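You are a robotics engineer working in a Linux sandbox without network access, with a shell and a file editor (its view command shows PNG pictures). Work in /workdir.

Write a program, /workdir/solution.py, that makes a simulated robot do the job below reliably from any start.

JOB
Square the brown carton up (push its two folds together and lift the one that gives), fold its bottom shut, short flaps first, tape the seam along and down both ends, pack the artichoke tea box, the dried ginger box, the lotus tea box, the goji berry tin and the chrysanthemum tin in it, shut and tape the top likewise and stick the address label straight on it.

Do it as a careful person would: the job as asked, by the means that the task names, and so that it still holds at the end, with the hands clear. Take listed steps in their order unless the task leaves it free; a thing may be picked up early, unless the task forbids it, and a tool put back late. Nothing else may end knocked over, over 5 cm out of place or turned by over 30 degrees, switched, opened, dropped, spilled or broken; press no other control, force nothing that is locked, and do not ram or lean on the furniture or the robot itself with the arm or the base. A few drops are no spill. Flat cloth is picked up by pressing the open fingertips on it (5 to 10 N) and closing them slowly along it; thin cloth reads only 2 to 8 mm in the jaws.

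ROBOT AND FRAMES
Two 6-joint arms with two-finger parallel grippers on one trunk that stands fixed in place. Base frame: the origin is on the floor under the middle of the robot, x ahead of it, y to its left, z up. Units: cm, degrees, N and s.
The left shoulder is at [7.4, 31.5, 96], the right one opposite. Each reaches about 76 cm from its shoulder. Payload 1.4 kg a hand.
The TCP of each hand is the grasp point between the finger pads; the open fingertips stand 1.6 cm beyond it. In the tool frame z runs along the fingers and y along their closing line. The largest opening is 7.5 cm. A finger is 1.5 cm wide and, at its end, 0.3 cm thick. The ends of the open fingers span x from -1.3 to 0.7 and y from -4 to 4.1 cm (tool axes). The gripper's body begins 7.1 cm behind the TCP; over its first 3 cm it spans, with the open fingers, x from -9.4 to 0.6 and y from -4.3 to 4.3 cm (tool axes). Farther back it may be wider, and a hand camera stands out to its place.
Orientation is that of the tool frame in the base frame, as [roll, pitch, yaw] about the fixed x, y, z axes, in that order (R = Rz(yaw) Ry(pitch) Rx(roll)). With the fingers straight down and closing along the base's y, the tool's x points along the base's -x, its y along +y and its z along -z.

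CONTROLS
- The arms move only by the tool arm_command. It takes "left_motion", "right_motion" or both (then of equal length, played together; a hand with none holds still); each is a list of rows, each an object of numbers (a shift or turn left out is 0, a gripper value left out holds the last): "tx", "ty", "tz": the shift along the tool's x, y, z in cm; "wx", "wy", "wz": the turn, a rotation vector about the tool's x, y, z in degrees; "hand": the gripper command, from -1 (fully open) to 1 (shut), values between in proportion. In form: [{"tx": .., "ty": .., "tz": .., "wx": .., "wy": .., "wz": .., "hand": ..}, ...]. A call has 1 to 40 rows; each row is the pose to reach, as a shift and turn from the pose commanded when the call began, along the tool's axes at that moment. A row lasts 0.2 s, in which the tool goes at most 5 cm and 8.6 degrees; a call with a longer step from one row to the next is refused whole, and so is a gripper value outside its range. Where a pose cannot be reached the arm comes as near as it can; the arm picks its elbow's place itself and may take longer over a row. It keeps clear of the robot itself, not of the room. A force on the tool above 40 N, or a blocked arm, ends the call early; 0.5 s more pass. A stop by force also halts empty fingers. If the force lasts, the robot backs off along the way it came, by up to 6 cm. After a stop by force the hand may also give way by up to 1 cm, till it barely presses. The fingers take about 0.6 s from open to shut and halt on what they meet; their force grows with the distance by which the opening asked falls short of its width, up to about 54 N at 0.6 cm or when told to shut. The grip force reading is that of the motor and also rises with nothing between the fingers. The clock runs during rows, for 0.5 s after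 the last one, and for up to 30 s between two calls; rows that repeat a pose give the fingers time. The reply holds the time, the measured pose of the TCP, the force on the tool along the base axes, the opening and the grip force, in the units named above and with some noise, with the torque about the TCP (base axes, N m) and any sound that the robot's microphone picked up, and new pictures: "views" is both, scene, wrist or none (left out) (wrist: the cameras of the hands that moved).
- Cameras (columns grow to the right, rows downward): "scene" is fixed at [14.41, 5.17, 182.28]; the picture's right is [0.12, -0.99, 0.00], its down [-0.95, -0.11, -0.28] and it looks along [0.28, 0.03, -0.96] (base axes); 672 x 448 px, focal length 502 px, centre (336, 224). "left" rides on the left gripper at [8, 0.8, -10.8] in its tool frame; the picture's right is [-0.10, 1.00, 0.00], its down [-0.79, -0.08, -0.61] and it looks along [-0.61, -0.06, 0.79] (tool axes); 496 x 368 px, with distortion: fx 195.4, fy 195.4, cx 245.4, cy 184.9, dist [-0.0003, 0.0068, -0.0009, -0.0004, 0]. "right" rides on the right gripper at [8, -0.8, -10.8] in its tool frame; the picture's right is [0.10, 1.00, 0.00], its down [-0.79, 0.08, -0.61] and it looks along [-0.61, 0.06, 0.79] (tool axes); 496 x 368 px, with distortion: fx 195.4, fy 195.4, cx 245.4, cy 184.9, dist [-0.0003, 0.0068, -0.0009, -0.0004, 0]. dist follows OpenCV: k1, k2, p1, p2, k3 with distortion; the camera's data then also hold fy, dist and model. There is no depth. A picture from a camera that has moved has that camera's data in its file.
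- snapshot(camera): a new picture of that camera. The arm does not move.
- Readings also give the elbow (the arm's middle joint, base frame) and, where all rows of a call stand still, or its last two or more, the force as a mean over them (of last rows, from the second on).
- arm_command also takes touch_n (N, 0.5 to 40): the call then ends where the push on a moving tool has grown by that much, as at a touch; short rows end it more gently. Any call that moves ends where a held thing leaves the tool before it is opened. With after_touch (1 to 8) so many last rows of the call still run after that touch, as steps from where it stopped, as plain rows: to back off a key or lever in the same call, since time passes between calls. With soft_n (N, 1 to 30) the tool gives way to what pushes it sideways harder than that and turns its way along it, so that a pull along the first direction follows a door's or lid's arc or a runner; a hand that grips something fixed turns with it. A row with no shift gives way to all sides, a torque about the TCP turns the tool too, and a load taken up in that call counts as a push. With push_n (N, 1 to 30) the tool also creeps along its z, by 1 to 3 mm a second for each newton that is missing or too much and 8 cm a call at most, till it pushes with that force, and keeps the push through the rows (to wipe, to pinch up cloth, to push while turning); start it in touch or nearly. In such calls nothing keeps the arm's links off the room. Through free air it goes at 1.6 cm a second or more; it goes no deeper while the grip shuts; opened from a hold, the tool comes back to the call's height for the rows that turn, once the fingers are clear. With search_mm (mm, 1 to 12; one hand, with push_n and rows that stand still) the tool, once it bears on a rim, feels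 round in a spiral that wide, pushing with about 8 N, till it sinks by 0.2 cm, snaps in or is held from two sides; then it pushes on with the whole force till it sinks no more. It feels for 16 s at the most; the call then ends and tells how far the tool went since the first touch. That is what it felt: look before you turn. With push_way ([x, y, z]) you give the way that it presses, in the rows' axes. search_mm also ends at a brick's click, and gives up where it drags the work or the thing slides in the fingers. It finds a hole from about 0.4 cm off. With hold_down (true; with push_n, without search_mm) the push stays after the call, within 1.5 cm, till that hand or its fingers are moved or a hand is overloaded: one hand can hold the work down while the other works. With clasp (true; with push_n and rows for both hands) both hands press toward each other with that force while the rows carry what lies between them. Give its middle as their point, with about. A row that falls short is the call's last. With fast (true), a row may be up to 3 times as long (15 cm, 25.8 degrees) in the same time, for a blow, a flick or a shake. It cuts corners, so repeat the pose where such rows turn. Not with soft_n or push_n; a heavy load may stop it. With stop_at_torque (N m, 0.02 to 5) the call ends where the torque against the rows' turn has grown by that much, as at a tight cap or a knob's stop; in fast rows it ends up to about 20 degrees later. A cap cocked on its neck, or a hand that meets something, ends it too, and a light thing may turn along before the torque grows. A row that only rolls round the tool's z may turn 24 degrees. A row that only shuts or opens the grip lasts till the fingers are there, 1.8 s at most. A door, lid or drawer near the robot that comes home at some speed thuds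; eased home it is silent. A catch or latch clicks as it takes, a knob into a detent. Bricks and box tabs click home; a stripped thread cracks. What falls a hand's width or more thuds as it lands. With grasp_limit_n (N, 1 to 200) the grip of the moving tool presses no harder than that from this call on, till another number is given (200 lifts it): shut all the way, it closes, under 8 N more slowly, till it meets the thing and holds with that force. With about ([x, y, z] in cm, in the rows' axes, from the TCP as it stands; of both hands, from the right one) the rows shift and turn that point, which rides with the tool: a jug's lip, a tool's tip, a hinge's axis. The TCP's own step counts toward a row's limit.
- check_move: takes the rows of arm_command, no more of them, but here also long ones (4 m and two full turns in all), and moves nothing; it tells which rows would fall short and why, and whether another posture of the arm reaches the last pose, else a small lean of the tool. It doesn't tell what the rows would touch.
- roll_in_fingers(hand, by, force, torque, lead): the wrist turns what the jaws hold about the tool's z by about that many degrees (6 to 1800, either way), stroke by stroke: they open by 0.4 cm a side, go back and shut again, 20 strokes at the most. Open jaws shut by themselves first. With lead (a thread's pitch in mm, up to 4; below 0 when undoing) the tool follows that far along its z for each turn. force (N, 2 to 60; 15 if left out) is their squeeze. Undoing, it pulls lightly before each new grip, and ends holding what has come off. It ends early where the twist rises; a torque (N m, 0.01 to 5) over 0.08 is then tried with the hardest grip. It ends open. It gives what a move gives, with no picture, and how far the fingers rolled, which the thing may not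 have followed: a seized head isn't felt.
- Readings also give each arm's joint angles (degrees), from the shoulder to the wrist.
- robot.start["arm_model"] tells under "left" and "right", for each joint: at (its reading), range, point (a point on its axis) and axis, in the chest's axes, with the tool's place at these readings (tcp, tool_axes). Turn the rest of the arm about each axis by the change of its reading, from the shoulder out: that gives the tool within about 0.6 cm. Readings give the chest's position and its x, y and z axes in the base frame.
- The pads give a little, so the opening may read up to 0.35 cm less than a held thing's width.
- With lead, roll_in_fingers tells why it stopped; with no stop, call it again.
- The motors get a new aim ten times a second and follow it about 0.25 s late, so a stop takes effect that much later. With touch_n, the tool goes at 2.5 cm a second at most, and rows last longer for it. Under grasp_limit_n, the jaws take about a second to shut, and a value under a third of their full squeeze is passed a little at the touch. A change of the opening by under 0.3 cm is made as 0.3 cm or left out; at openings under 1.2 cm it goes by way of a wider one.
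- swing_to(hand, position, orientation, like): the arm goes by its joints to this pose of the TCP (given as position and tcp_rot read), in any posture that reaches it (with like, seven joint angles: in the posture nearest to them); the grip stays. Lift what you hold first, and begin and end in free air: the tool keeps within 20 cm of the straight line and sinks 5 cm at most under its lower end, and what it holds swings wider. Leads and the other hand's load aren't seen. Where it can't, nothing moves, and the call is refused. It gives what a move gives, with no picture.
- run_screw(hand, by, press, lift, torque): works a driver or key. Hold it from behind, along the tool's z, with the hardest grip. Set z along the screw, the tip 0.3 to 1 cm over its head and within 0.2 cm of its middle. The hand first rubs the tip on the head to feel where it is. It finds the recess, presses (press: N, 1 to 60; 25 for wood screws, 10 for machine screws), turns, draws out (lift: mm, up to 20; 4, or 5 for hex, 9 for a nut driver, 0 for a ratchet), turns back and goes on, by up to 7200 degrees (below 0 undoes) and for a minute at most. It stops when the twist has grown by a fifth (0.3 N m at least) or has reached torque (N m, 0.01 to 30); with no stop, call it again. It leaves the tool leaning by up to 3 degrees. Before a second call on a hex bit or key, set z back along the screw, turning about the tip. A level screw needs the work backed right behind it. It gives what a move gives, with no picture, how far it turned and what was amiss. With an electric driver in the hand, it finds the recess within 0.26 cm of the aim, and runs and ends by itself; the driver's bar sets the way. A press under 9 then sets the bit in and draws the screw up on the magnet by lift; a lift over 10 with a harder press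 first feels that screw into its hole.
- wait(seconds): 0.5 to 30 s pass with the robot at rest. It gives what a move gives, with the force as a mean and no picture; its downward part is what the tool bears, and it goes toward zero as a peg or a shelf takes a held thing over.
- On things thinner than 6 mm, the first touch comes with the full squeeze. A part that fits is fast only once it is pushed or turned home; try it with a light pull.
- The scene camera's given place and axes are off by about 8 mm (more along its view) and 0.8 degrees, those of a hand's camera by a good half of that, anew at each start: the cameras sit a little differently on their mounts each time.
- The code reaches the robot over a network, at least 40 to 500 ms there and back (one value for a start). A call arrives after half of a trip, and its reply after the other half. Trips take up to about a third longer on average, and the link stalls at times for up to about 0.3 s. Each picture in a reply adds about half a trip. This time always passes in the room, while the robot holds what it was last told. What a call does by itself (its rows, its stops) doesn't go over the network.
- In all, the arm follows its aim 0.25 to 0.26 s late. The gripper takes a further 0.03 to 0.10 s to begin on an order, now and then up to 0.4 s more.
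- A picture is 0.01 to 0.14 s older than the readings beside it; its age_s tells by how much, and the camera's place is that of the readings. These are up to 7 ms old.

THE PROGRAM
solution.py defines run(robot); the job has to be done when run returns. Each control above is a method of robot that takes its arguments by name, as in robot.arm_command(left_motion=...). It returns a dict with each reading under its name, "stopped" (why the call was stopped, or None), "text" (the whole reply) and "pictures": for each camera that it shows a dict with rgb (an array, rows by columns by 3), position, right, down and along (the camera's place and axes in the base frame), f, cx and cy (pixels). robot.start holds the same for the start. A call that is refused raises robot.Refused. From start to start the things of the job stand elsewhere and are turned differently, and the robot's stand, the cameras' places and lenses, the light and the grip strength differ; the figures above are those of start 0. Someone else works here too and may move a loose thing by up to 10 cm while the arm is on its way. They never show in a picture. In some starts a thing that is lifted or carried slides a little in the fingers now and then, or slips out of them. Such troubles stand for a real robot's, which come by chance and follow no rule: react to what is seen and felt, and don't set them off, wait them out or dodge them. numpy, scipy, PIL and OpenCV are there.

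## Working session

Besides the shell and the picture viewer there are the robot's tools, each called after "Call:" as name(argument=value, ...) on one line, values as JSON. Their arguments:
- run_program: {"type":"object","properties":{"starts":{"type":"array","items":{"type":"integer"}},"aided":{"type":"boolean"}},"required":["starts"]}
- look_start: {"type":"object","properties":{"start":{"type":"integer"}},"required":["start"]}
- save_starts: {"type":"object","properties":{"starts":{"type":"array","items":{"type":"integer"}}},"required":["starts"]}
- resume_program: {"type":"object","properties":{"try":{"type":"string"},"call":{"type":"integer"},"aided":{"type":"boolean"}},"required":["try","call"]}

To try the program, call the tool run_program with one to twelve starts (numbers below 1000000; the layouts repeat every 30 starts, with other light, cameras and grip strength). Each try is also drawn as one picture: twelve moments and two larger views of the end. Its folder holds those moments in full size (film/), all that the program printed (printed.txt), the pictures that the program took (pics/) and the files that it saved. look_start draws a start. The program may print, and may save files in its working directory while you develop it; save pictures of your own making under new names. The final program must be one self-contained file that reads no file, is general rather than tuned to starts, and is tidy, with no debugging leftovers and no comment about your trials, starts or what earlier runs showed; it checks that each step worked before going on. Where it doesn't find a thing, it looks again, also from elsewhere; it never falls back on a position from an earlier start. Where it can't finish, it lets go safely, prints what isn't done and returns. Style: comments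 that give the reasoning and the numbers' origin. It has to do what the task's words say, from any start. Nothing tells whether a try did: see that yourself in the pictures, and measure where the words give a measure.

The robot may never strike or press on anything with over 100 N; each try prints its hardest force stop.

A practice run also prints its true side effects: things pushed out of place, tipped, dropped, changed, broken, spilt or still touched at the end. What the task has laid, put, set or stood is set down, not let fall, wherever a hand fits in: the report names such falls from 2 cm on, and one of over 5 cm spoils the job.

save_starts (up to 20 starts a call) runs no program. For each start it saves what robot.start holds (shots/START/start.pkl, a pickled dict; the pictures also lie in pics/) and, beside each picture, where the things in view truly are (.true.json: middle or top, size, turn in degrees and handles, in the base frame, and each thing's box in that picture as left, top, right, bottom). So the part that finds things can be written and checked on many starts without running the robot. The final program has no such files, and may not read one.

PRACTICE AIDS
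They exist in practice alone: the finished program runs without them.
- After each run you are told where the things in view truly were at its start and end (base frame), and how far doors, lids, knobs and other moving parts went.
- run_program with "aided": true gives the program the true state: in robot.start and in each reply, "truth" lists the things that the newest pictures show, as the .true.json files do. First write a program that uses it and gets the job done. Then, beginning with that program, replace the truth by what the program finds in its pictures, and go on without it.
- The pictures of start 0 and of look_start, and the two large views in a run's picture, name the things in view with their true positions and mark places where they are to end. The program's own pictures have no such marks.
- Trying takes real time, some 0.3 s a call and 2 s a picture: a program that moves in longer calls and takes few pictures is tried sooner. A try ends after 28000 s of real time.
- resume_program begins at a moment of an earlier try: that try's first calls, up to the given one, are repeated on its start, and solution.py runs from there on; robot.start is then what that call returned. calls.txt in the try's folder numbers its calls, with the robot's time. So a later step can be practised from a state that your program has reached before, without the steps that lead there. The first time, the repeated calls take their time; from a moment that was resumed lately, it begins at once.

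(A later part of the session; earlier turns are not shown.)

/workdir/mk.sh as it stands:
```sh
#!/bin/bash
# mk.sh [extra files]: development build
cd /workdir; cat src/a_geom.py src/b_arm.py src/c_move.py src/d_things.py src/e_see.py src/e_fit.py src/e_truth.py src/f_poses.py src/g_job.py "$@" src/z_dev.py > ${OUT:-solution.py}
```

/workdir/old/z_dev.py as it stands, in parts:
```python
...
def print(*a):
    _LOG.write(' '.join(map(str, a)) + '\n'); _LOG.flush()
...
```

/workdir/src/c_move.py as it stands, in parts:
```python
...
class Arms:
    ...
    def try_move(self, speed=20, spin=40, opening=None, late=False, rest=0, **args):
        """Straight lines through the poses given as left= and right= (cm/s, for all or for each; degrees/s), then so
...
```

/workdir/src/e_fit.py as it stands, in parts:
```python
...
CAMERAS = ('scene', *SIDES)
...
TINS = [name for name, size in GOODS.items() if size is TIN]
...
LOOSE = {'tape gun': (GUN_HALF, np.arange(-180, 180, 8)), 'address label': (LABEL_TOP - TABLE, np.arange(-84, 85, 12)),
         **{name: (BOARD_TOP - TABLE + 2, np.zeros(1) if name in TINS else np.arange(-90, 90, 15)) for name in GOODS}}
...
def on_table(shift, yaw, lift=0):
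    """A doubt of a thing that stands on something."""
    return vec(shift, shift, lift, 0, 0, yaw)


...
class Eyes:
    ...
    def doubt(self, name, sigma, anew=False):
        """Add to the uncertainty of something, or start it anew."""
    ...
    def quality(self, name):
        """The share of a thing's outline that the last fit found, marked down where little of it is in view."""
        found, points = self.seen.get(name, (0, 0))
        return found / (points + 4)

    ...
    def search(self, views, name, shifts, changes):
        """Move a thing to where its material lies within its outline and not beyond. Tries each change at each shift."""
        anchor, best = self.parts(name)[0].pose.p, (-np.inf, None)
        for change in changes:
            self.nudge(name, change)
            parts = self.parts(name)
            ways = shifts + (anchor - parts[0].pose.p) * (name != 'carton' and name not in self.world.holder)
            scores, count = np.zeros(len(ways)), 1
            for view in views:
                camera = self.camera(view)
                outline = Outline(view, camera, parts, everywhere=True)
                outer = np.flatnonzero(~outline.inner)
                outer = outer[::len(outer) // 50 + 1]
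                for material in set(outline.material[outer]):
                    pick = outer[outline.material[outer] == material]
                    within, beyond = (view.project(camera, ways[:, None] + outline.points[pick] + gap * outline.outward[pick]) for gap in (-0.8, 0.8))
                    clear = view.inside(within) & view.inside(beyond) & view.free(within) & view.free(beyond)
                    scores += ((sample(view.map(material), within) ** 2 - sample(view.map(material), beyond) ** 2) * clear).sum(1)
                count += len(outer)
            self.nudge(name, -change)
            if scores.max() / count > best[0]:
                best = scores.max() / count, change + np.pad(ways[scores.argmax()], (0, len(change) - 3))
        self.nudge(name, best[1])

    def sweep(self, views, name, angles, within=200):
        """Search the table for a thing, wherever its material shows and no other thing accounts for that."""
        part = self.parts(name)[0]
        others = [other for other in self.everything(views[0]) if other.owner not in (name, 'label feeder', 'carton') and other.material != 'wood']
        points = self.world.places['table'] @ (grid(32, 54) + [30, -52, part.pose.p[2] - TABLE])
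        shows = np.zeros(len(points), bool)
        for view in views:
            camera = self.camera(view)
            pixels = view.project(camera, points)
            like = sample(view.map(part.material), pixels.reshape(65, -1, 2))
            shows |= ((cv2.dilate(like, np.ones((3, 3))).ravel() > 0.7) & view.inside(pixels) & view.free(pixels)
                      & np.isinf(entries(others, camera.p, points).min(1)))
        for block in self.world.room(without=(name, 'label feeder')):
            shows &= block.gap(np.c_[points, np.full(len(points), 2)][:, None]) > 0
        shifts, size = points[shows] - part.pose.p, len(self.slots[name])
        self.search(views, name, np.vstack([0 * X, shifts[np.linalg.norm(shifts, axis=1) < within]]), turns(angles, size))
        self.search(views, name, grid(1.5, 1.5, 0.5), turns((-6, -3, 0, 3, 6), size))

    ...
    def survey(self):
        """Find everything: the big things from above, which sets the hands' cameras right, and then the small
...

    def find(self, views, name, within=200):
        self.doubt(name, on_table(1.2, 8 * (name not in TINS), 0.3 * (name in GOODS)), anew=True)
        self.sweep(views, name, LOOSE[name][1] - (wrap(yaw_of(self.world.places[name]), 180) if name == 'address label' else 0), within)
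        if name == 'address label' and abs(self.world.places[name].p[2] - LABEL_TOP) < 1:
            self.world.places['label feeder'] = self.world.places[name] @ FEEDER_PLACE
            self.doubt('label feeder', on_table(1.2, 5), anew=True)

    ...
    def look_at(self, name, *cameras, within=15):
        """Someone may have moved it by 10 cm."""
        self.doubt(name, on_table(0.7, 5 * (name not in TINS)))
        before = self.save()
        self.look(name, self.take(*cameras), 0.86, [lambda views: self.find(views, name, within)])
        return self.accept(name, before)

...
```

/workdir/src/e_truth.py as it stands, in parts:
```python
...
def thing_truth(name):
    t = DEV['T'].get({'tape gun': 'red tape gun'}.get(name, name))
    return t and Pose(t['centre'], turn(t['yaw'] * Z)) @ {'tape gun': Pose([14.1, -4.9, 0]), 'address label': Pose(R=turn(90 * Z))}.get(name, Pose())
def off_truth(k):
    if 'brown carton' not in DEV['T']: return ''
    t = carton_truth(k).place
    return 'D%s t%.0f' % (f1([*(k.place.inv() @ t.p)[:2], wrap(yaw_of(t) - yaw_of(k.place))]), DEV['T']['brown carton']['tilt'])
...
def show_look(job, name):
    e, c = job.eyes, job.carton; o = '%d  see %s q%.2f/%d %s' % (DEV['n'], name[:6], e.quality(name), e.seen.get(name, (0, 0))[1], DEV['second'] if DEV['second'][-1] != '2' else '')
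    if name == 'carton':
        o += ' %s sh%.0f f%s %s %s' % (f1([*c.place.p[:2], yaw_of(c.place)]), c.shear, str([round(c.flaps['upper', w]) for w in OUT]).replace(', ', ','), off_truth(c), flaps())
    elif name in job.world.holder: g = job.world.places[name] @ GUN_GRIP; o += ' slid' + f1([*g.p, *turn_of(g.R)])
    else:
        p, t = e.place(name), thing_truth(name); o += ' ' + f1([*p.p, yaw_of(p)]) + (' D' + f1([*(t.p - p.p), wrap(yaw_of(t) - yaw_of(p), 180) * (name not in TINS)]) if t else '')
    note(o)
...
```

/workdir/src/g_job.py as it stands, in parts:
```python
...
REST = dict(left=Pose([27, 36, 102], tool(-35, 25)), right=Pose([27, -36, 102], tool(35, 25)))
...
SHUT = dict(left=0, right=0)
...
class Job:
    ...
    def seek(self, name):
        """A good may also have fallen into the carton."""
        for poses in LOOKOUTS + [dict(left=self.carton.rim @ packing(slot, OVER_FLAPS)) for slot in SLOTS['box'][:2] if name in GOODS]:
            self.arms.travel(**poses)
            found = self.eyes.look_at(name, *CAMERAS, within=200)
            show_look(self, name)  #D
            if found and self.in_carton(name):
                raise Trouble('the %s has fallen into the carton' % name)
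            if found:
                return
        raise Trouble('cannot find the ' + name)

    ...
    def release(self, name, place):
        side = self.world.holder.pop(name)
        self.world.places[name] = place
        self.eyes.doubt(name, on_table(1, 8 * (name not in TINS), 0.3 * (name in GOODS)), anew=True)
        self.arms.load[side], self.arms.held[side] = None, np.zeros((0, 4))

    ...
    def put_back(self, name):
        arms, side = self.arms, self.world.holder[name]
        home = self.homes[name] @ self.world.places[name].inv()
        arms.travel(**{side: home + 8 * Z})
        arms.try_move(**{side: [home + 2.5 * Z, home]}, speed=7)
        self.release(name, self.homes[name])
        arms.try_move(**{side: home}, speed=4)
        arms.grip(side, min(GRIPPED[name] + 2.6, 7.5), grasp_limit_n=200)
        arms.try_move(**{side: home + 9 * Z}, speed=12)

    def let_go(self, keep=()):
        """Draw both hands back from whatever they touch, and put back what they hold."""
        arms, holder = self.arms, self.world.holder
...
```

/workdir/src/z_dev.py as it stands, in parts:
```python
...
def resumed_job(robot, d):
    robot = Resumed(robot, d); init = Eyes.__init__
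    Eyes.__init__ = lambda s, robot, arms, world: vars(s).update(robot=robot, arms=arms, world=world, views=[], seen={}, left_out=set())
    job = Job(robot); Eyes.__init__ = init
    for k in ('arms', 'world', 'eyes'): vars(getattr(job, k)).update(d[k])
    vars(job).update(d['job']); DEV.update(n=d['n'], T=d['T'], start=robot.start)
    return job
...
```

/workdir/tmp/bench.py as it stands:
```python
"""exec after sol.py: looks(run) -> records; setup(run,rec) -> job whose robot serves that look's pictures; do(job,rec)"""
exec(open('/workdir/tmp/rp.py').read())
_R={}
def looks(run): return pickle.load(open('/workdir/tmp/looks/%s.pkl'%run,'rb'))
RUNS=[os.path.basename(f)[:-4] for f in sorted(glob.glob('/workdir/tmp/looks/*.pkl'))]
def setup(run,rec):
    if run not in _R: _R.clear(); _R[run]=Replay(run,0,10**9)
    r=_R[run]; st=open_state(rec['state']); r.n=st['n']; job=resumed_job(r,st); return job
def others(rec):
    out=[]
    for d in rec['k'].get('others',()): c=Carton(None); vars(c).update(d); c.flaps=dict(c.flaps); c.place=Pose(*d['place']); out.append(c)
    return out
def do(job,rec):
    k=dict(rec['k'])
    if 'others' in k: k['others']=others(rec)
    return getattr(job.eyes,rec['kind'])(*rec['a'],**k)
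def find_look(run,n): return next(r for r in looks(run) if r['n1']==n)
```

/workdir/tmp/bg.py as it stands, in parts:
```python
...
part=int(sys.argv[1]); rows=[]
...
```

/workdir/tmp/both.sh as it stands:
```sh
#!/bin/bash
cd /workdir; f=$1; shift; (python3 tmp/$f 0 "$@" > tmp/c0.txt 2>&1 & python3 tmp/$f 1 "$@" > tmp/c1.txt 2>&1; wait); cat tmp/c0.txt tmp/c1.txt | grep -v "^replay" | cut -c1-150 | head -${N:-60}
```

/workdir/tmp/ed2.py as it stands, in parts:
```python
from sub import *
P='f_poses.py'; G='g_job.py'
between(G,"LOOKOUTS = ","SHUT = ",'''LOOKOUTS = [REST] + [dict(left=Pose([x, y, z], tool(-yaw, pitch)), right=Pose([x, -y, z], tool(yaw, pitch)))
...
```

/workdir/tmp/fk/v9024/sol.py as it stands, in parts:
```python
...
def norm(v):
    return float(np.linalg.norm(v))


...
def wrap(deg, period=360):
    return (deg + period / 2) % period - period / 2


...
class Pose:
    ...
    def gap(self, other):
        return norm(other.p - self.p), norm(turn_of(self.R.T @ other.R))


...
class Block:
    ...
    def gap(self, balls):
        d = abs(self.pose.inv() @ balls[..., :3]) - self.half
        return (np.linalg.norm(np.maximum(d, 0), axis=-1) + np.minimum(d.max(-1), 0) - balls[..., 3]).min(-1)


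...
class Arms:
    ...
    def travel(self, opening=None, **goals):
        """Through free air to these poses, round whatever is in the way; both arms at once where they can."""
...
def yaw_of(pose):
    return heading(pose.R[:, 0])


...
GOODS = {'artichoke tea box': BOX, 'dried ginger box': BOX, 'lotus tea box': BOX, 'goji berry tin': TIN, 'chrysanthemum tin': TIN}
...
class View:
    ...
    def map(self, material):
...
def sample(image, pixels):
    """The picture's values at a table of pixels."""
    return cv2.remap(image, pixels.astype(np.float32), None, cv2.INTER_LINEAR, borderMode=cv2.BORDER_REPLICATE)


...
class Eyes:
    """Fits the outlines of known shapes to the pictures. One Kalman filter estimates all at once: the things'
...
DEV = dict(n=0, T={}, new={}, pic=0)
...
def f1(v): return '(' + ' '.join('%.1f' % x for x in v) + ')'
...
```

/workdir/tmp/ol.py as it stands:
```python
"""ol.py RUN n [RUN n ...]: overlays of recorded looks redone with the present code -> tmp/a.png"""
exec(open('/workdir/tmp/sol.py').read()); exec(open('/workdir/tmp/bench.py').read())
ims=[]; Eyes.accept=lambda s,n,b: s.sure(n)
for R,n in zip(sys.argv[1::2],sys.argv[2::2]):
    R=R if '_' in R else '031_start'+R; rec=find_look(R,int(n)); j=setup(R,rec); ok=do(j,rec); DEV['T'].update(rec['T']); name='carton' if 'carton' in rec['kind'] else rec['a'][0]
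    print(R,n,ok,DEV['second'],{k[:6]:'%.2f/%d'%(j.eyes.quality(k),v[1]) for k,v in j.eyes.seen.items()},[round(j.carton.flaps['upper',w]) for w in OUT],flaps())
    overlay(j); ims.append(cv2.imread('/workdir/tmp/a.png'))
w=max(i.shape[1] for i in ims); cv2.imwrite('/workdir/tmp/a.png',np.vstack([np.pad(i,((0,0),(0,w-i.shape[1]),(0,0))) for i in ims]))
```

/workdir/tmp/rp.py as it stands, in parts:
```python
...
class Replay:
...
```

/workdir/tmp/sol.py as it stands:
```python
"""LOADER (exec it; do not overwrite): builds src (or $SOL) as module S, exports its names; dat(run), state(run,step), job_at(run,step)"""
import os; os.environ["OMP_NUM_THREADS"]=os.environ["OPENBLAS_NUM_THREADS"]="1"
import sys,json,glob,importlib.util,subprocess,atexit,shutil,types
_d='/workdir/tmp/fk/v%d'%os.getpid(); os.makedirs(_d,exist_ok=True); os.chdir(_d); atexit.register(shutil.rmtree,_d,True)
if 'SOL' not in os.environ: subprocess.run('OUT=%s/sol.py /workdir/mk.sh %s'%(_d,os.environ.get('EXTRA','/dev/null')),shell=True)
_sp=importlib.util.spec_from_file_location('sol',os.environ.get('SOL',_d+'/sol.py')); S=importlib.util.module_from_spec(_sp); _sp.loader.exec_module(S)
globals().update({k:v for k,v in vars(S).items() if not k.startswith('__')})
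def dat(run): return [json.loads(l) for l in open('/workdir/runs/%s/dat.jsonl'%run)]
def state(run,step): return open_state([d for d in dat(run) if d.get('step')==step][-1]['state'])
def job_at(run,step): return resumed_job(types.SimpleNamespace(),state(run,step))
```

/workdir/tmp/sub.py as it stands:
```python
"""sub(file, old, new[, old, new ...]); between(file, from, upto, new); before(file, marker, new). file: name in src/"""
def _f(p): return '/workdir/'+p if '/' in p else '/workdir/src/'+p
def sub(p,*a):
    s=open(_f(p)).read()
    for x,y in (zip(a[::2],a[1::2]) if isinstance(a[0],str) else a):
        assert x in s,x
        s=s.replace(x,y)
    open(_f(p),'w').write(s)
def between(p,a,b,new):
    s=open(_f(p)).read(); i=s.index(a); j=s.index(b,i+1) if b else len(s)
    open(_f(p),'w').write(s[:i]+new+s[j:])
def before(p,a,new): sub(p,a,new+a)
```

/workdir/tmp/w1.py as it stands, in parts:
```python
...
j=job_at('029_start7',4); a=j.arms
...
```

View /workdir/tmp/a.png

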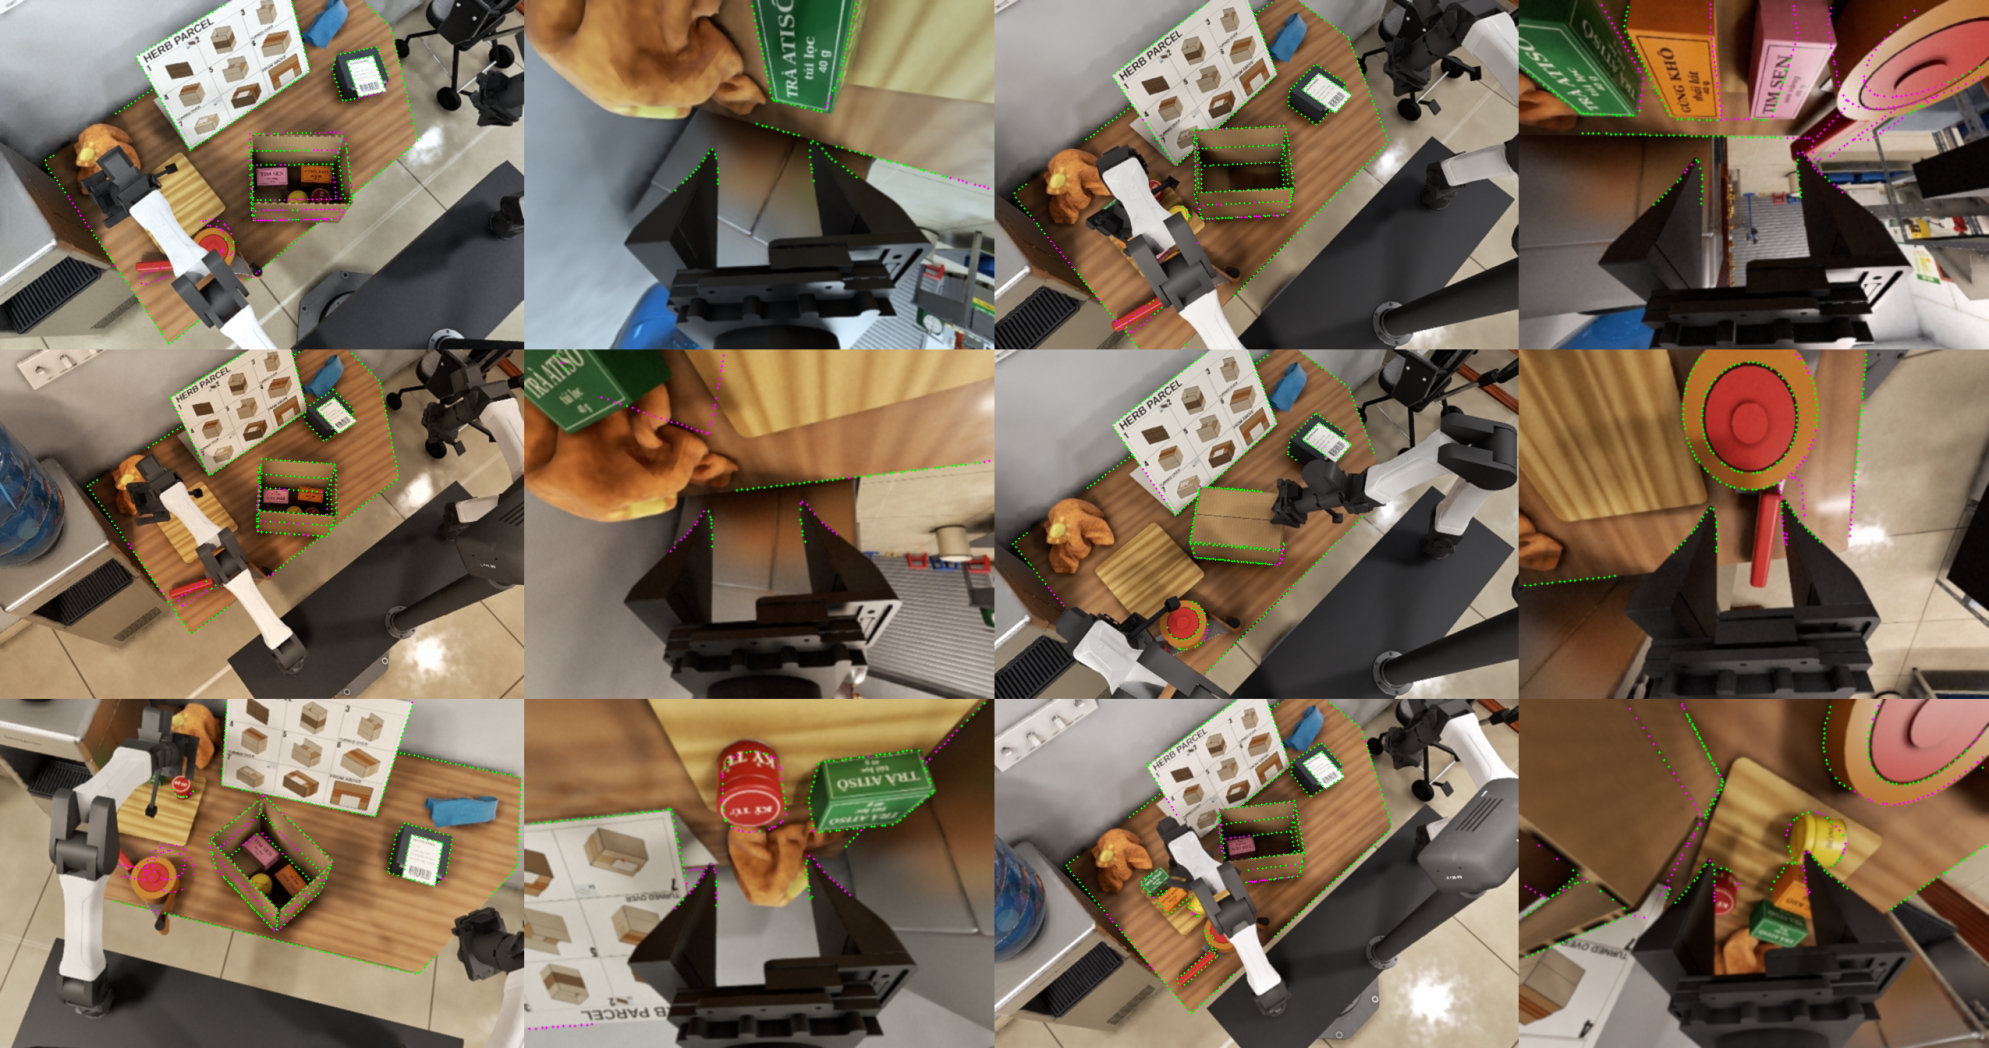

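```bash
cd /workdir/tmp && python3 - <<'EOF'
from sub import *
sub('e_fit.py', "            scores, count = np.zeros(len(ways)), 1\n", "            scores = np.zeros(len(ways))\n",
"                outer = outer[::len(outer) // 50 + 1]\n", "                stride = len(outer) // 50 + 1\n                outer = outer[::stride]\n",
"""                    scores += ((sample(view.map(material), within) ** 2 - sample(view.map(material), beyond) ** 2) * clear).sum(1)
                count += len(outer)
""", """                    scores += stride * ((sample(view.map(material), within) ** 2 - sample(view.map(material), beyond) ** 2 - 0.2) * clear).sum(1)
""", """            if scores.max() / count > best[0]:
                best = scores.max() / count, change""", """            if scores.max() > best[0]:
                best = scores.max(), change""",
"shows &= block.gap(np.c_[points, np.full(len(points), 2)][:, None]) > 0", "shows &= block.gap(np.c_[points, np.full(len(points), 2)][:, None]) > (0 if part.material == 'orange' else -4)",
"""    def find(self, views, name, within=200):
        self.doubt(name, on_table(1.2, 8 * (name not in TINS), 0.3 * (name in GOODS)), anew=True)
        self.sweep(""", """    def find(self, views, name, within=200):
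        place = self.world.places[name]
        self.doubt(name, on_table(1.2, 8 * (name not in TINS)), anew=True)
        self.sweep(""",
"        if name == 'address label' and abs(", """        if name in GOODS and within < 200 and place.gap(self.world.places[name])[0] > 3:  # it may be off the cutting board now
            self.doubt(name, on_table(0, 0, 0.4))
        if name == 'address label' and abs(""")
sub('g_job.py', "        arms.try_move(**{side: home + 9 * Z}, speed=12)\n", "        arms.try_move(**{side: home + 9 * Z}, speed=12)\n        self.eyes.look_at(name, 'scene', side)\n        show_look(self, name)  #D\n",
"on_table(1, 8 * (name not in TINS), 0.3 * (name in GOODS)), anew=True)", "on_table(1, 8 * (name not in TINS)), anew=True)",
"*CAMERAS, within=200)", "*CAMERAS, within=100)")
EOF
cat > bs.py <<'EOF'
"""survey benchmark on recorded runs"""
exec(open('/workdir/tmp/sol.py').read()); exec(open('/workdir/tmp/bench.py').read())
runs=sorted(os.path.basename(d) for d in glob.glob('/workdir/runs/%s_start*'%sys.argv[2]))
for R in runs[int(sys.argv[1])::2]:
    st=state(R,0); j=resumed_job(Replay(R,st['n'],10**9),st); j.arms.travel(SHUT,**REST); t0=time.time(); miss=j.eyes.survey(); e=j.eyes
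    o=[]
    for n in LOOSE:
        p,t=e.place(n),thing_truth(n)
        if t: o.append('%s%.0f:%.1f/%.0f'%(n[:2],10*e.quality(n),norm(t.p-p.p),wrap(yaw_of(t)-yaw_of(p),180)*(n not in TINS)))
    print(R[9:],miss,'c%.2f'%e.quality('carton'),off_truth(j.carton)[:-3],*o,'t%.0f'%(time.time()-t0))
EOF
./both.sh bs.py 031; ./both.sh bg.py; cd ..; grep -h "tape g" runs/031_start{13,21,4,7,1}/log.txt | cut -c1-110 | head -30
```

```text
0 [] c0.76 D(-1.0 0.3 -0.1) ta9:1.0/0 ad9:0.7/0 ar8:1.1/1 dr8:1.0/0 lo9:1.0/1 go8:1.0/-0 ch8:1.0/0 t5
13 [] c0.78 D(-0.5 -0.1 -0.4) ta9:0.5/0 ad9:0.3/0 ar8:0.4/-0 dr9:0.5/-0 lo8:0.5/-0 go8:0.4/0 ch9:0.5/-0 t6
18 [] c0.78 D(-0.7 -0.4 0.0) ta9:0.9/0 ad9:0.5/-0 ar8:0.7/1 dr8:0.8/1 lo9:0.9/0 go8:0.7/-0 ch9:0.8/0 t5
2 [] c0.75 D(-0.1 -0.3 -0.5) ta9:0.3/-1 ad9:0.4/-0 ar7:0.5/-0 dr8:0.6/-2 lo9:0.5/0 go8:0.7/-0 ch8:0.6/-0 t6
24 [] c0.82 D(-0.3 -0.2 -0.3) ta9:0.4/-0 ad9:0.3/-1 ar8:0.5/1 dr9:0.6/0 lo9:0.5/0 go8:0.4/0 ch9:0.5/-0 t6
4 [] c0.82 D(-1.1 0.2 -0.1) ta9:0.9/-0 ad9:0.9/-1 ar8:0.9/1 dr9:0.9/-0 lo8:0.9/0 go8:0.9/-0 ch9:0.9/0 t5
1 [] c0.82 D(-0.7 0.1 -0.2) ta9:0.8/0 ad9:0.5/-0 ar8:0.8/2 dr8:0.8/-1 lo8:0.9/1 go8:0.8/-0 ch9:0.8/0 t6
17 [] c0.79 D(-0.6 -0.1 -0.5) ta9:0.5/-1 ad9:0.5/-0 ar9:0.5/0 dr9:0.5/-0 lo9:0.4/0 go7:0.4/-0 ch9:0.4/-0 t5
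19 [] c0.81 D(-1.0 0.4 0.6) ta9:1.4/0 ad9:0.7/1 ar7:1.4/2 dr7:1.4/0 lo8:1.3/1 go8:1.4/-0 ch9:1.4/-0 t6
21 ['tape gun'] c0.80 D(-0.7 0.1 0.5) ta6:13.8/-65 ad9:0.6/-0 ar8:0.8/0 dr8:0.8/1 lo8:0.8/1 go8:0.8/-0 ch9:0.8/-0 t4
26 [] c0.77 D(-0.6 0.3 0.4) ta9:0.7/0 ad9:0.5/0 ar7:0.9/4 dr8:0.9/1 lo8:0.9/1 go8:0.8/0 ch9:0.7/-0 t5
7 [] c0.77 D(0.1 0.5 0.5) ta9:0.2/2 ad9:0.6/2 ar8:0.4/1 dr9:0.4/2 lo8:0.4/2 go8:0.4/-0 ch8:0.4/0 t6
0 307 artich 2 q0.00/0 2/3 NO q0.38   (1.1 -4.8 0.3 -0.7) prior 4.9 False
0 328 artich 2 q0.68/37 1/3 (-1.3 -1.1 1.0 3.9) prior 1.9 True
18 278 dried  2 q0.58/58 1/3 (-0.6 0.5 0.0 0.8) prior 0.9 True
18 317 artich 2 q0.87/46 2/3 (-1.9 0.8 0.1 1.8) prior 1.0 True
18 331 artich 2 q0.62/43 2/3 (-4.0 0.7 0.9 2.6) prior 2.0 True
18 345 artich 2 q0.00/0 0/3 NO q0.14   (-3.1 0.6 0.7 0.8) prior 3.3 False
24 258 goji b 2 q0.52/52 1/3 (-1.0 0.6 0.1 -0.0) prior 0.8 True
24 281 goji b 2 q0.52/51 1/3 (-1.3 0.5 0.4 0.0) prior 1.0 True
24 379 tape g 2 q0.00/0 2/3 NO q0.73   (-9.2 8.9 0.0 -37.3) prior 12.8 False
4 234 lotus  2 q0.88/59 0/2 (-1.4 0.5 0.1 -0.1) prior 1.4 True
4 266 chrysa 2 q0.49/33 2/3 (-1.6 0.1 0.6 0.0) prior 7.7 True
4 273 chrysa 2 q0.00/0 0/3 NO q0.34   (-0.9 0.2 0.3 0.0) prior 0.9 False
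4 295 chrysa 2 q0.80/26 0/3 (-1.5 0.4 0.4 -0.0) prior 1.3 True
4 313 dried  2 q0.93/57 1/2 (-1.5 0.3 0.1 0.6) prior 1.6 True
4 349 artich 2 q0.94/60 1/2 (-1.5 0.4 0.1 0.2) prior 1.6 True
4 494 addres 2 q0.00/0 1/3 NO q0.25   (-6.4 -1.3 0.0 9.1) prior 6.6 False
tape gun 13 q [0.88 0.95] xy [0.7 1.3] z 0.0 yaw 2.1
address  4 q [0.23 0.82] xy [1. 5.] z 0.1 yaw 6.7
artichok 12 q [0.06 0.87] xy [1.3 4. ] z 0.9 yaw 2.7
dried gi 5 q [0.66 0.89] xy [0.7 1.2] z 0.1 yaw 1.5
lotus te 5 q [0.85 0.88] xy [0.5 1.1] z 0.1 yaw 1.0
goji ber 7 q [0.52 0.67] xy [0.9 1.4] z 0.4 yaw 0.0
chrysant 10 q [0.44 0.75] xy [1.  1.5] z 0.4 yaw 0.0
1 283 goji b 2 q0.49/50 1/3 (-1.3 0.6 0.2 -0.0) prior 1.0 True
1 483 addres 2 q0.00/0 1/3 NO q0.25   (-2.8 4.4 0.1 8.1) prior 5.3 False
17 246 lotus  2 q0.49/39 2/3 (0.9 0.2 -0.3 2.2) prior 2.5 True
17 267 lotus  2 q0.00/0 1/3 NO q0.41   (0.3 -0.5 -0.4 0.2) prior 0.7 False
17 420 tape g 2 q0.82/160 1/3 (-2.6 1.9 0.0 -18.1) prior 4.8 True
19 119 tape g 2 q0.89/180 1/2 (-1.4 0.9 0.0 0.1) prior 4.2 True
21 293 goji b 2 q0.00/0 0/3 NO q0.42   (-0.6 -0.0 0.3 -0.0) prior 0.7 False
21 324 artich 2 q0.00/0 2/3 NO q0.00   (-10.9 -25.5 19.2 -27.4) prior 33.7 False
26 263 goji b 2 q0.54/45 1/3 (0.6 0.1 0.1 0.0) prior 0.5 True
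26 314 artich 2 q0.00/0 2/3 NO q0.09   (9.1 -4.8 0.2 -88.1) prior 10.3 False
26 318 artich 3 q0.00/0 2/3 NO q0.38   (9.1 -4.8 0.2 -88.1) prior 10.3 False
7 263 goji b 2 q0.58/49 2/3 (0.8 0.1 0.2 -0.0) prior 0.8 True
tape gun 14 q [0.88 0.93] xy [0.5 1.5] z 0.0 yaw 1.1
address  5 q [0.37 0.92] xy [0.7 3.5] z 0.1 yaw 5.4
artichok 8 q [0.   0.92] xy [ 1.1 15.5] z 6.0 yaw 88.1
dried gi 5 q [0.64 0.78] xy [0.7 0.9] z 0.2 yaw 1.6
lotus te 11 q [0.49 0.85] xy [0.7 0.9] z 0.4 yaw 2.2
goji ber 9 q [0.39 0.6 ] xy [0.7 1.4] z 0.5 yaw 0.0
chrysant 5 q [0.77 0.88] xy [0.6 0.9] z 0.2 yaw 0.0
5  see tape g q0.88/140  (24.8 20.1 76.9 -89.9) D(-0.4 -0.2 0.0 -0.1)
139  see tape g q0.94/164  (24.7 20.1 76.9 -90.2) D(-0.3 -0.2 0.0 0.2)
149  see tape g q0.78/98  slid(0.2 -0.0 0.1 0.6 -0.3 -0.7)
162  see tape g q0.50/113 0/2 slid(0.1 -0.1 -0.0 0.3 -2.4 0.1)
5  see tape g q0.84/130  (25.2 20.0 76.9 -90.3) D(-0.8 -0.1 0.0 0.3)
149  see tape g q0.94/168  (24.9 20.0 76.9 -90.4) D(-0.5 -0.0 0.0 0.4)
159  see tape g q0.73/100  slid(0.1 0.0 -0.1 0.6 -0.5 -0.2)
172  see tape g q0.45/114 0/2 slid(0.1 0.0 -0.1 0.5 -1.9 0.1)
398  see tape g q0.95/167  (25.2 20.6 76.9 -90.5) D(-0.5 -0.0 0.0 0.5)
408  see tape g q0.76/98  slid(0.1 -0.1 -0.0 0.3 -1.0 -0.3)
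421  see tape g q0.52/130 0/2 slid(-0.1 -0.1 0.0 0.2 -2.3 -0.1)
5  see tape g q0.88/123  (25.5 14.9 76.9 -89.7) D(-1.1 0.0 0.0 -0.3)
149  see tape g q0.93/144  (25.6 14.8 76.9 -90.8) D(-1.2 0.1 0.0 0.8)
159  see tape g q0.67/80  slid(0.2 -0.0 0.1 0.3 -1.3 -0.5)
172  see tape g q0.51/113 0/2 slid(0.0 -0.0 0.1 0.7 -3.4 -0.7)
429  see tape g q0.94/138  (25.1 15.4 76.9 -91.9) D(-1.2 0.2 0.0 0.9)
439  see tape g q0.75/79  slid(0.1 0.0 0.4 -0.0 -2.7 -0.8)
452  see tape g q0.49/108 0/2 slid(0.1 -0.0 0.3 0.8 -4.9 -0.7)
5  see tape g q0.89/148  (23.5 14.8 76.9 -90.4) D(0.3 0.1 0.0 1.4)
119  see tape g q0.93/158  (23.0 14.8 76.9 -89.5) D(0.8 0.2 0.0 0.5)
129  see tape g q0.79/83  slid(0.2 0.0 0.1 0.3 0.4 -0.0)
142  see tape g q0.53/101 0/2 slid(0.1 0.0 0.2 -0.1 -0.8 0.4)
361  see tape g q0.93/152  (23.5 15.8 76.9 -89.2) D(1.1 0.0 0.0 1.2)
371  see tape g q0.72/91  slid(0.3 0.0 0.3 0.2 -0.3 -0.4)
384  see tape g q0.55/114 0/2 slid(0.2 0.0 0.1 0.2 -2.8 -0.0)
5  see tape g q0.92/167  (30.2 20.1 76.9 -90.0) D(-0.8 -0.2 0.0 -0.0)
139  see tape g q0.95/194  (29.9 19.6 76.9 -90.9) D(-0.5 0.3 0.0 0.9)
149  see tape g q0.78/125  slid(0.1 -0.1 0.2 0.4 -0.3 -0.1)
162  see tape g q0.57/141 0/2 slid(0.1 -0.1 0.3 0.5 -1.4 -0.1)
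417  see tape g q0.96/191  (28.7 20.7 76.9 -94.8) D(-0.6 0.4 0.0 0.8)
```

```bash
cd /workdir/tmp && cat > t8.py <<'EOF'
exec(open('/workdir/tmp/sol.py').read()); exec(open('/workdir/tmp/bench.py').read())
sr=Eyes.search; ev=Eyes.evidence; NAME=[None]
def d(s,n): p,t=s.place(n),thing_truth(n); return f1([*(t.p-p.p),wrap(yaw_of(t)-yaw_of(p),180)])
def search(s,views,name,shifts,changes):
    sr(s,views,name,shifts,changes)
    if name==NAME[0]: print('  search',len(shifts),len(changes),d(s,name))
def evidence(s): print('  ev%.0f q%.2f/%d'%(ev(s),s.quality(NAME[0]),s.seen.get(NAME[0],(0,0))[1]),d(s,NAME[0])); return ev(s)
Eyes.search=search; Eyes.evidence=evidence
for R,n in zip(sys.argv[1::2],sys.argv[2::2]):
    R='031_start'+R; print(R,n)
    if n=='0':
        NAME[0]='tape gun'; st=state(R,0); j=resumed_job(Replay(R,st['n'],10**9),st); j.arms.travel(SHUT,**REST); j.eyes.survey(); continue
    rec=find_look(R,int(n)); j=setup(R,rec); DEV['T'].update(rec['T']); NAME[0]=rec['a'][0]; do(j,rec)
EOF
python3 t8.py 21 0 17 420 18 331 26 314 26 318 0 307; python3 ol.py 21 172 4 452 18 331 0 307 26 318 21 293 | cut -c1-60 && python3 -c "
import cv2,numpy as np
a=cv2.imread('/workdir/tmp/a.png'); a=np.hstack([a[:1344],a[1344:]]); cv2.imwrite('/workdir/tmp/a.png',cv2.resize(a,None,fx=.54,fy=.54,interpolation=cv2.INTER_AREA))"
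```

```text
031_start21 0
  search 299 45 (-12.8 -0.5 0.0 -62.0)
  search 49 5 (-13.8 -0.9 0.0 -65.0)
031_start17 420
  ev93 q0.15/166 (-3.1 2.9 0.0 -10.8)
  ev204 q0.82/160 (-2.6 1.9 0.0 -18.1)
  search 102 45 (-4.7 2.6 0.0 -32.7)
  search 49 5 (-5.3 3.2 0.0 -35.7)
  ev201 q0.76/180 (-5.4 2.9 0.0 -32.3)
031_start18 331
  ev133 q0.12/54 (-0.3 -1.6 0.6 -6.8)
  ev138 q0.18/53 (-1.0 -1.7 0.5 -6.8)
  search 34 12 (-4.4 0.7 0.5 7.6)
  search 49 5 (-4.9 -0.3 0.5 1.6)
  ev160 q0.62/43 (-4.0 0.7 0.9 2.6)
031_start26 314
  ev104 q0.00/49 (9.1 -4.8 0.2 -88.1)
  ev104 q0.00/49 (9.1 -4.8 0.2 -88.1)
  search 6 12 (5.3 -1.1 0.2 31.9)
  search 49 5 (4.8 0.4 0.2 25.9)
  ev118 q0.09/28 (4.9 0.6 0.2 24.8)
031_start26 318
  ev136 q0.00/34 (9.1 -4.8 0.2 -88.1)
  ev138 q0.00/34 (9.1 -4.8 0.2 -88.1)
  search 35 12 (1.3 1.9 0.2 -88.1)
  search 49 5 (1.3 1.4 0.2 -82.1)
  ev162 q0.38/14 (1.3 -1.3 0.2 -87.1)
031_start0 307
  ev99 q0.15/60 (1.0 -4.8 0.2 -0.7)
  ev111 q0.32/55 (-0.5 -5.3 0.2 -1.9)
  search 75 12 (1.1 -0.1 0.3 14.3)
  search 49 5 (0.6 -0.1 0.3 8.3)
  ev118 q0.38/53 (-0.7 0.1 0.3 5.2)
031_start21 172 True 1/3 {'table': '0.92/139', 'right': '0.7
031_start4 452 True 0/3 {'table': '0.89/134', 'right': '0.82
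031_start18 331 True 2/3 {'table': '0.89/173', 'label ': '0.
031_start0 307 False 2/3 {'table': '0.93/171', 'label ': '0.
031_start26 318 False 2/3 {'table': '0.74/310', 'right': '0.
031_start21 293 False 0/3 {'table': '0.90/209', 'label ': '0
```

View /workdir/tmp/a.png

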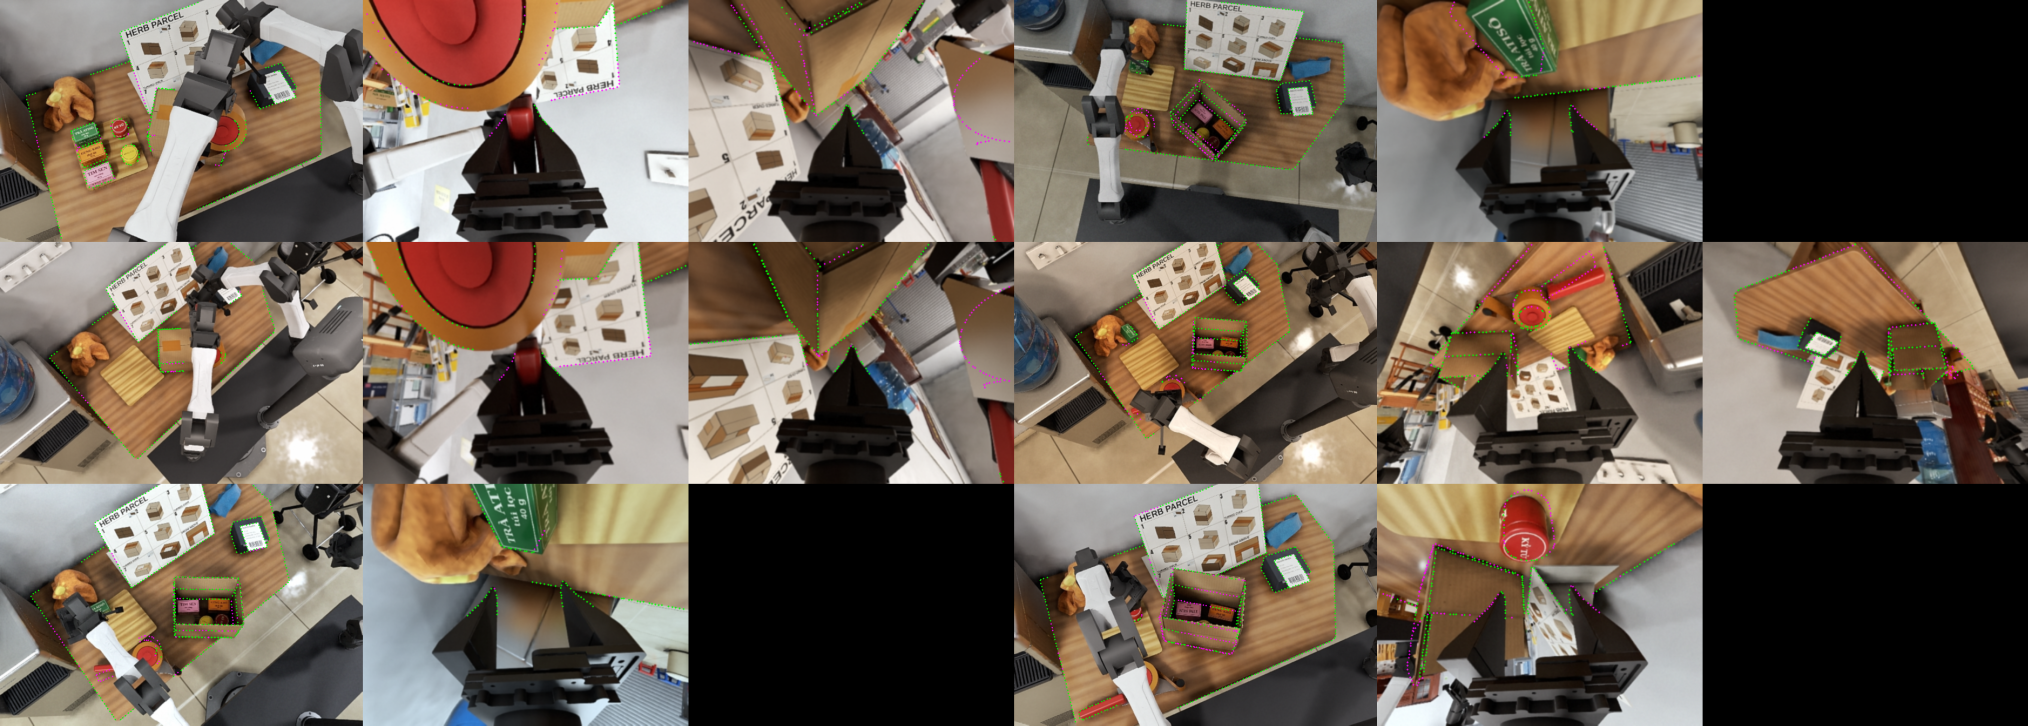

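```bash
cd /workdir; ls; wc -l src/*.py; cat mk.sh
```

```text
__pycache__
exp
fk.sh
lg.sh
mk.sh
old
pics
runs
shots
solution.py
src
start0
tmp
tr.sh
   113 src/a_geom.py
   115 src/b_arm.py
   218 src/c_move.py
   165 src/d_things.py
   396 src/e_fit.py
   188 src/e_see.py
    64 src/e_truth.py
   185 src/f_poses.py
   814 src/g_job.py
    56 src/z_dev.py
  2314 total
#!/bin/bash
# mk.sh [extra files]: development build
cd /workdir; cat src/a_geom.py src/b_arm.py src/c_move.py src/d_things.py src/e_see.py src/e_fit.py src/e_truth.py src/f_poses.py src/g_job.py "$@" src/z_dev.py > ${OUT:-solution.py}
```

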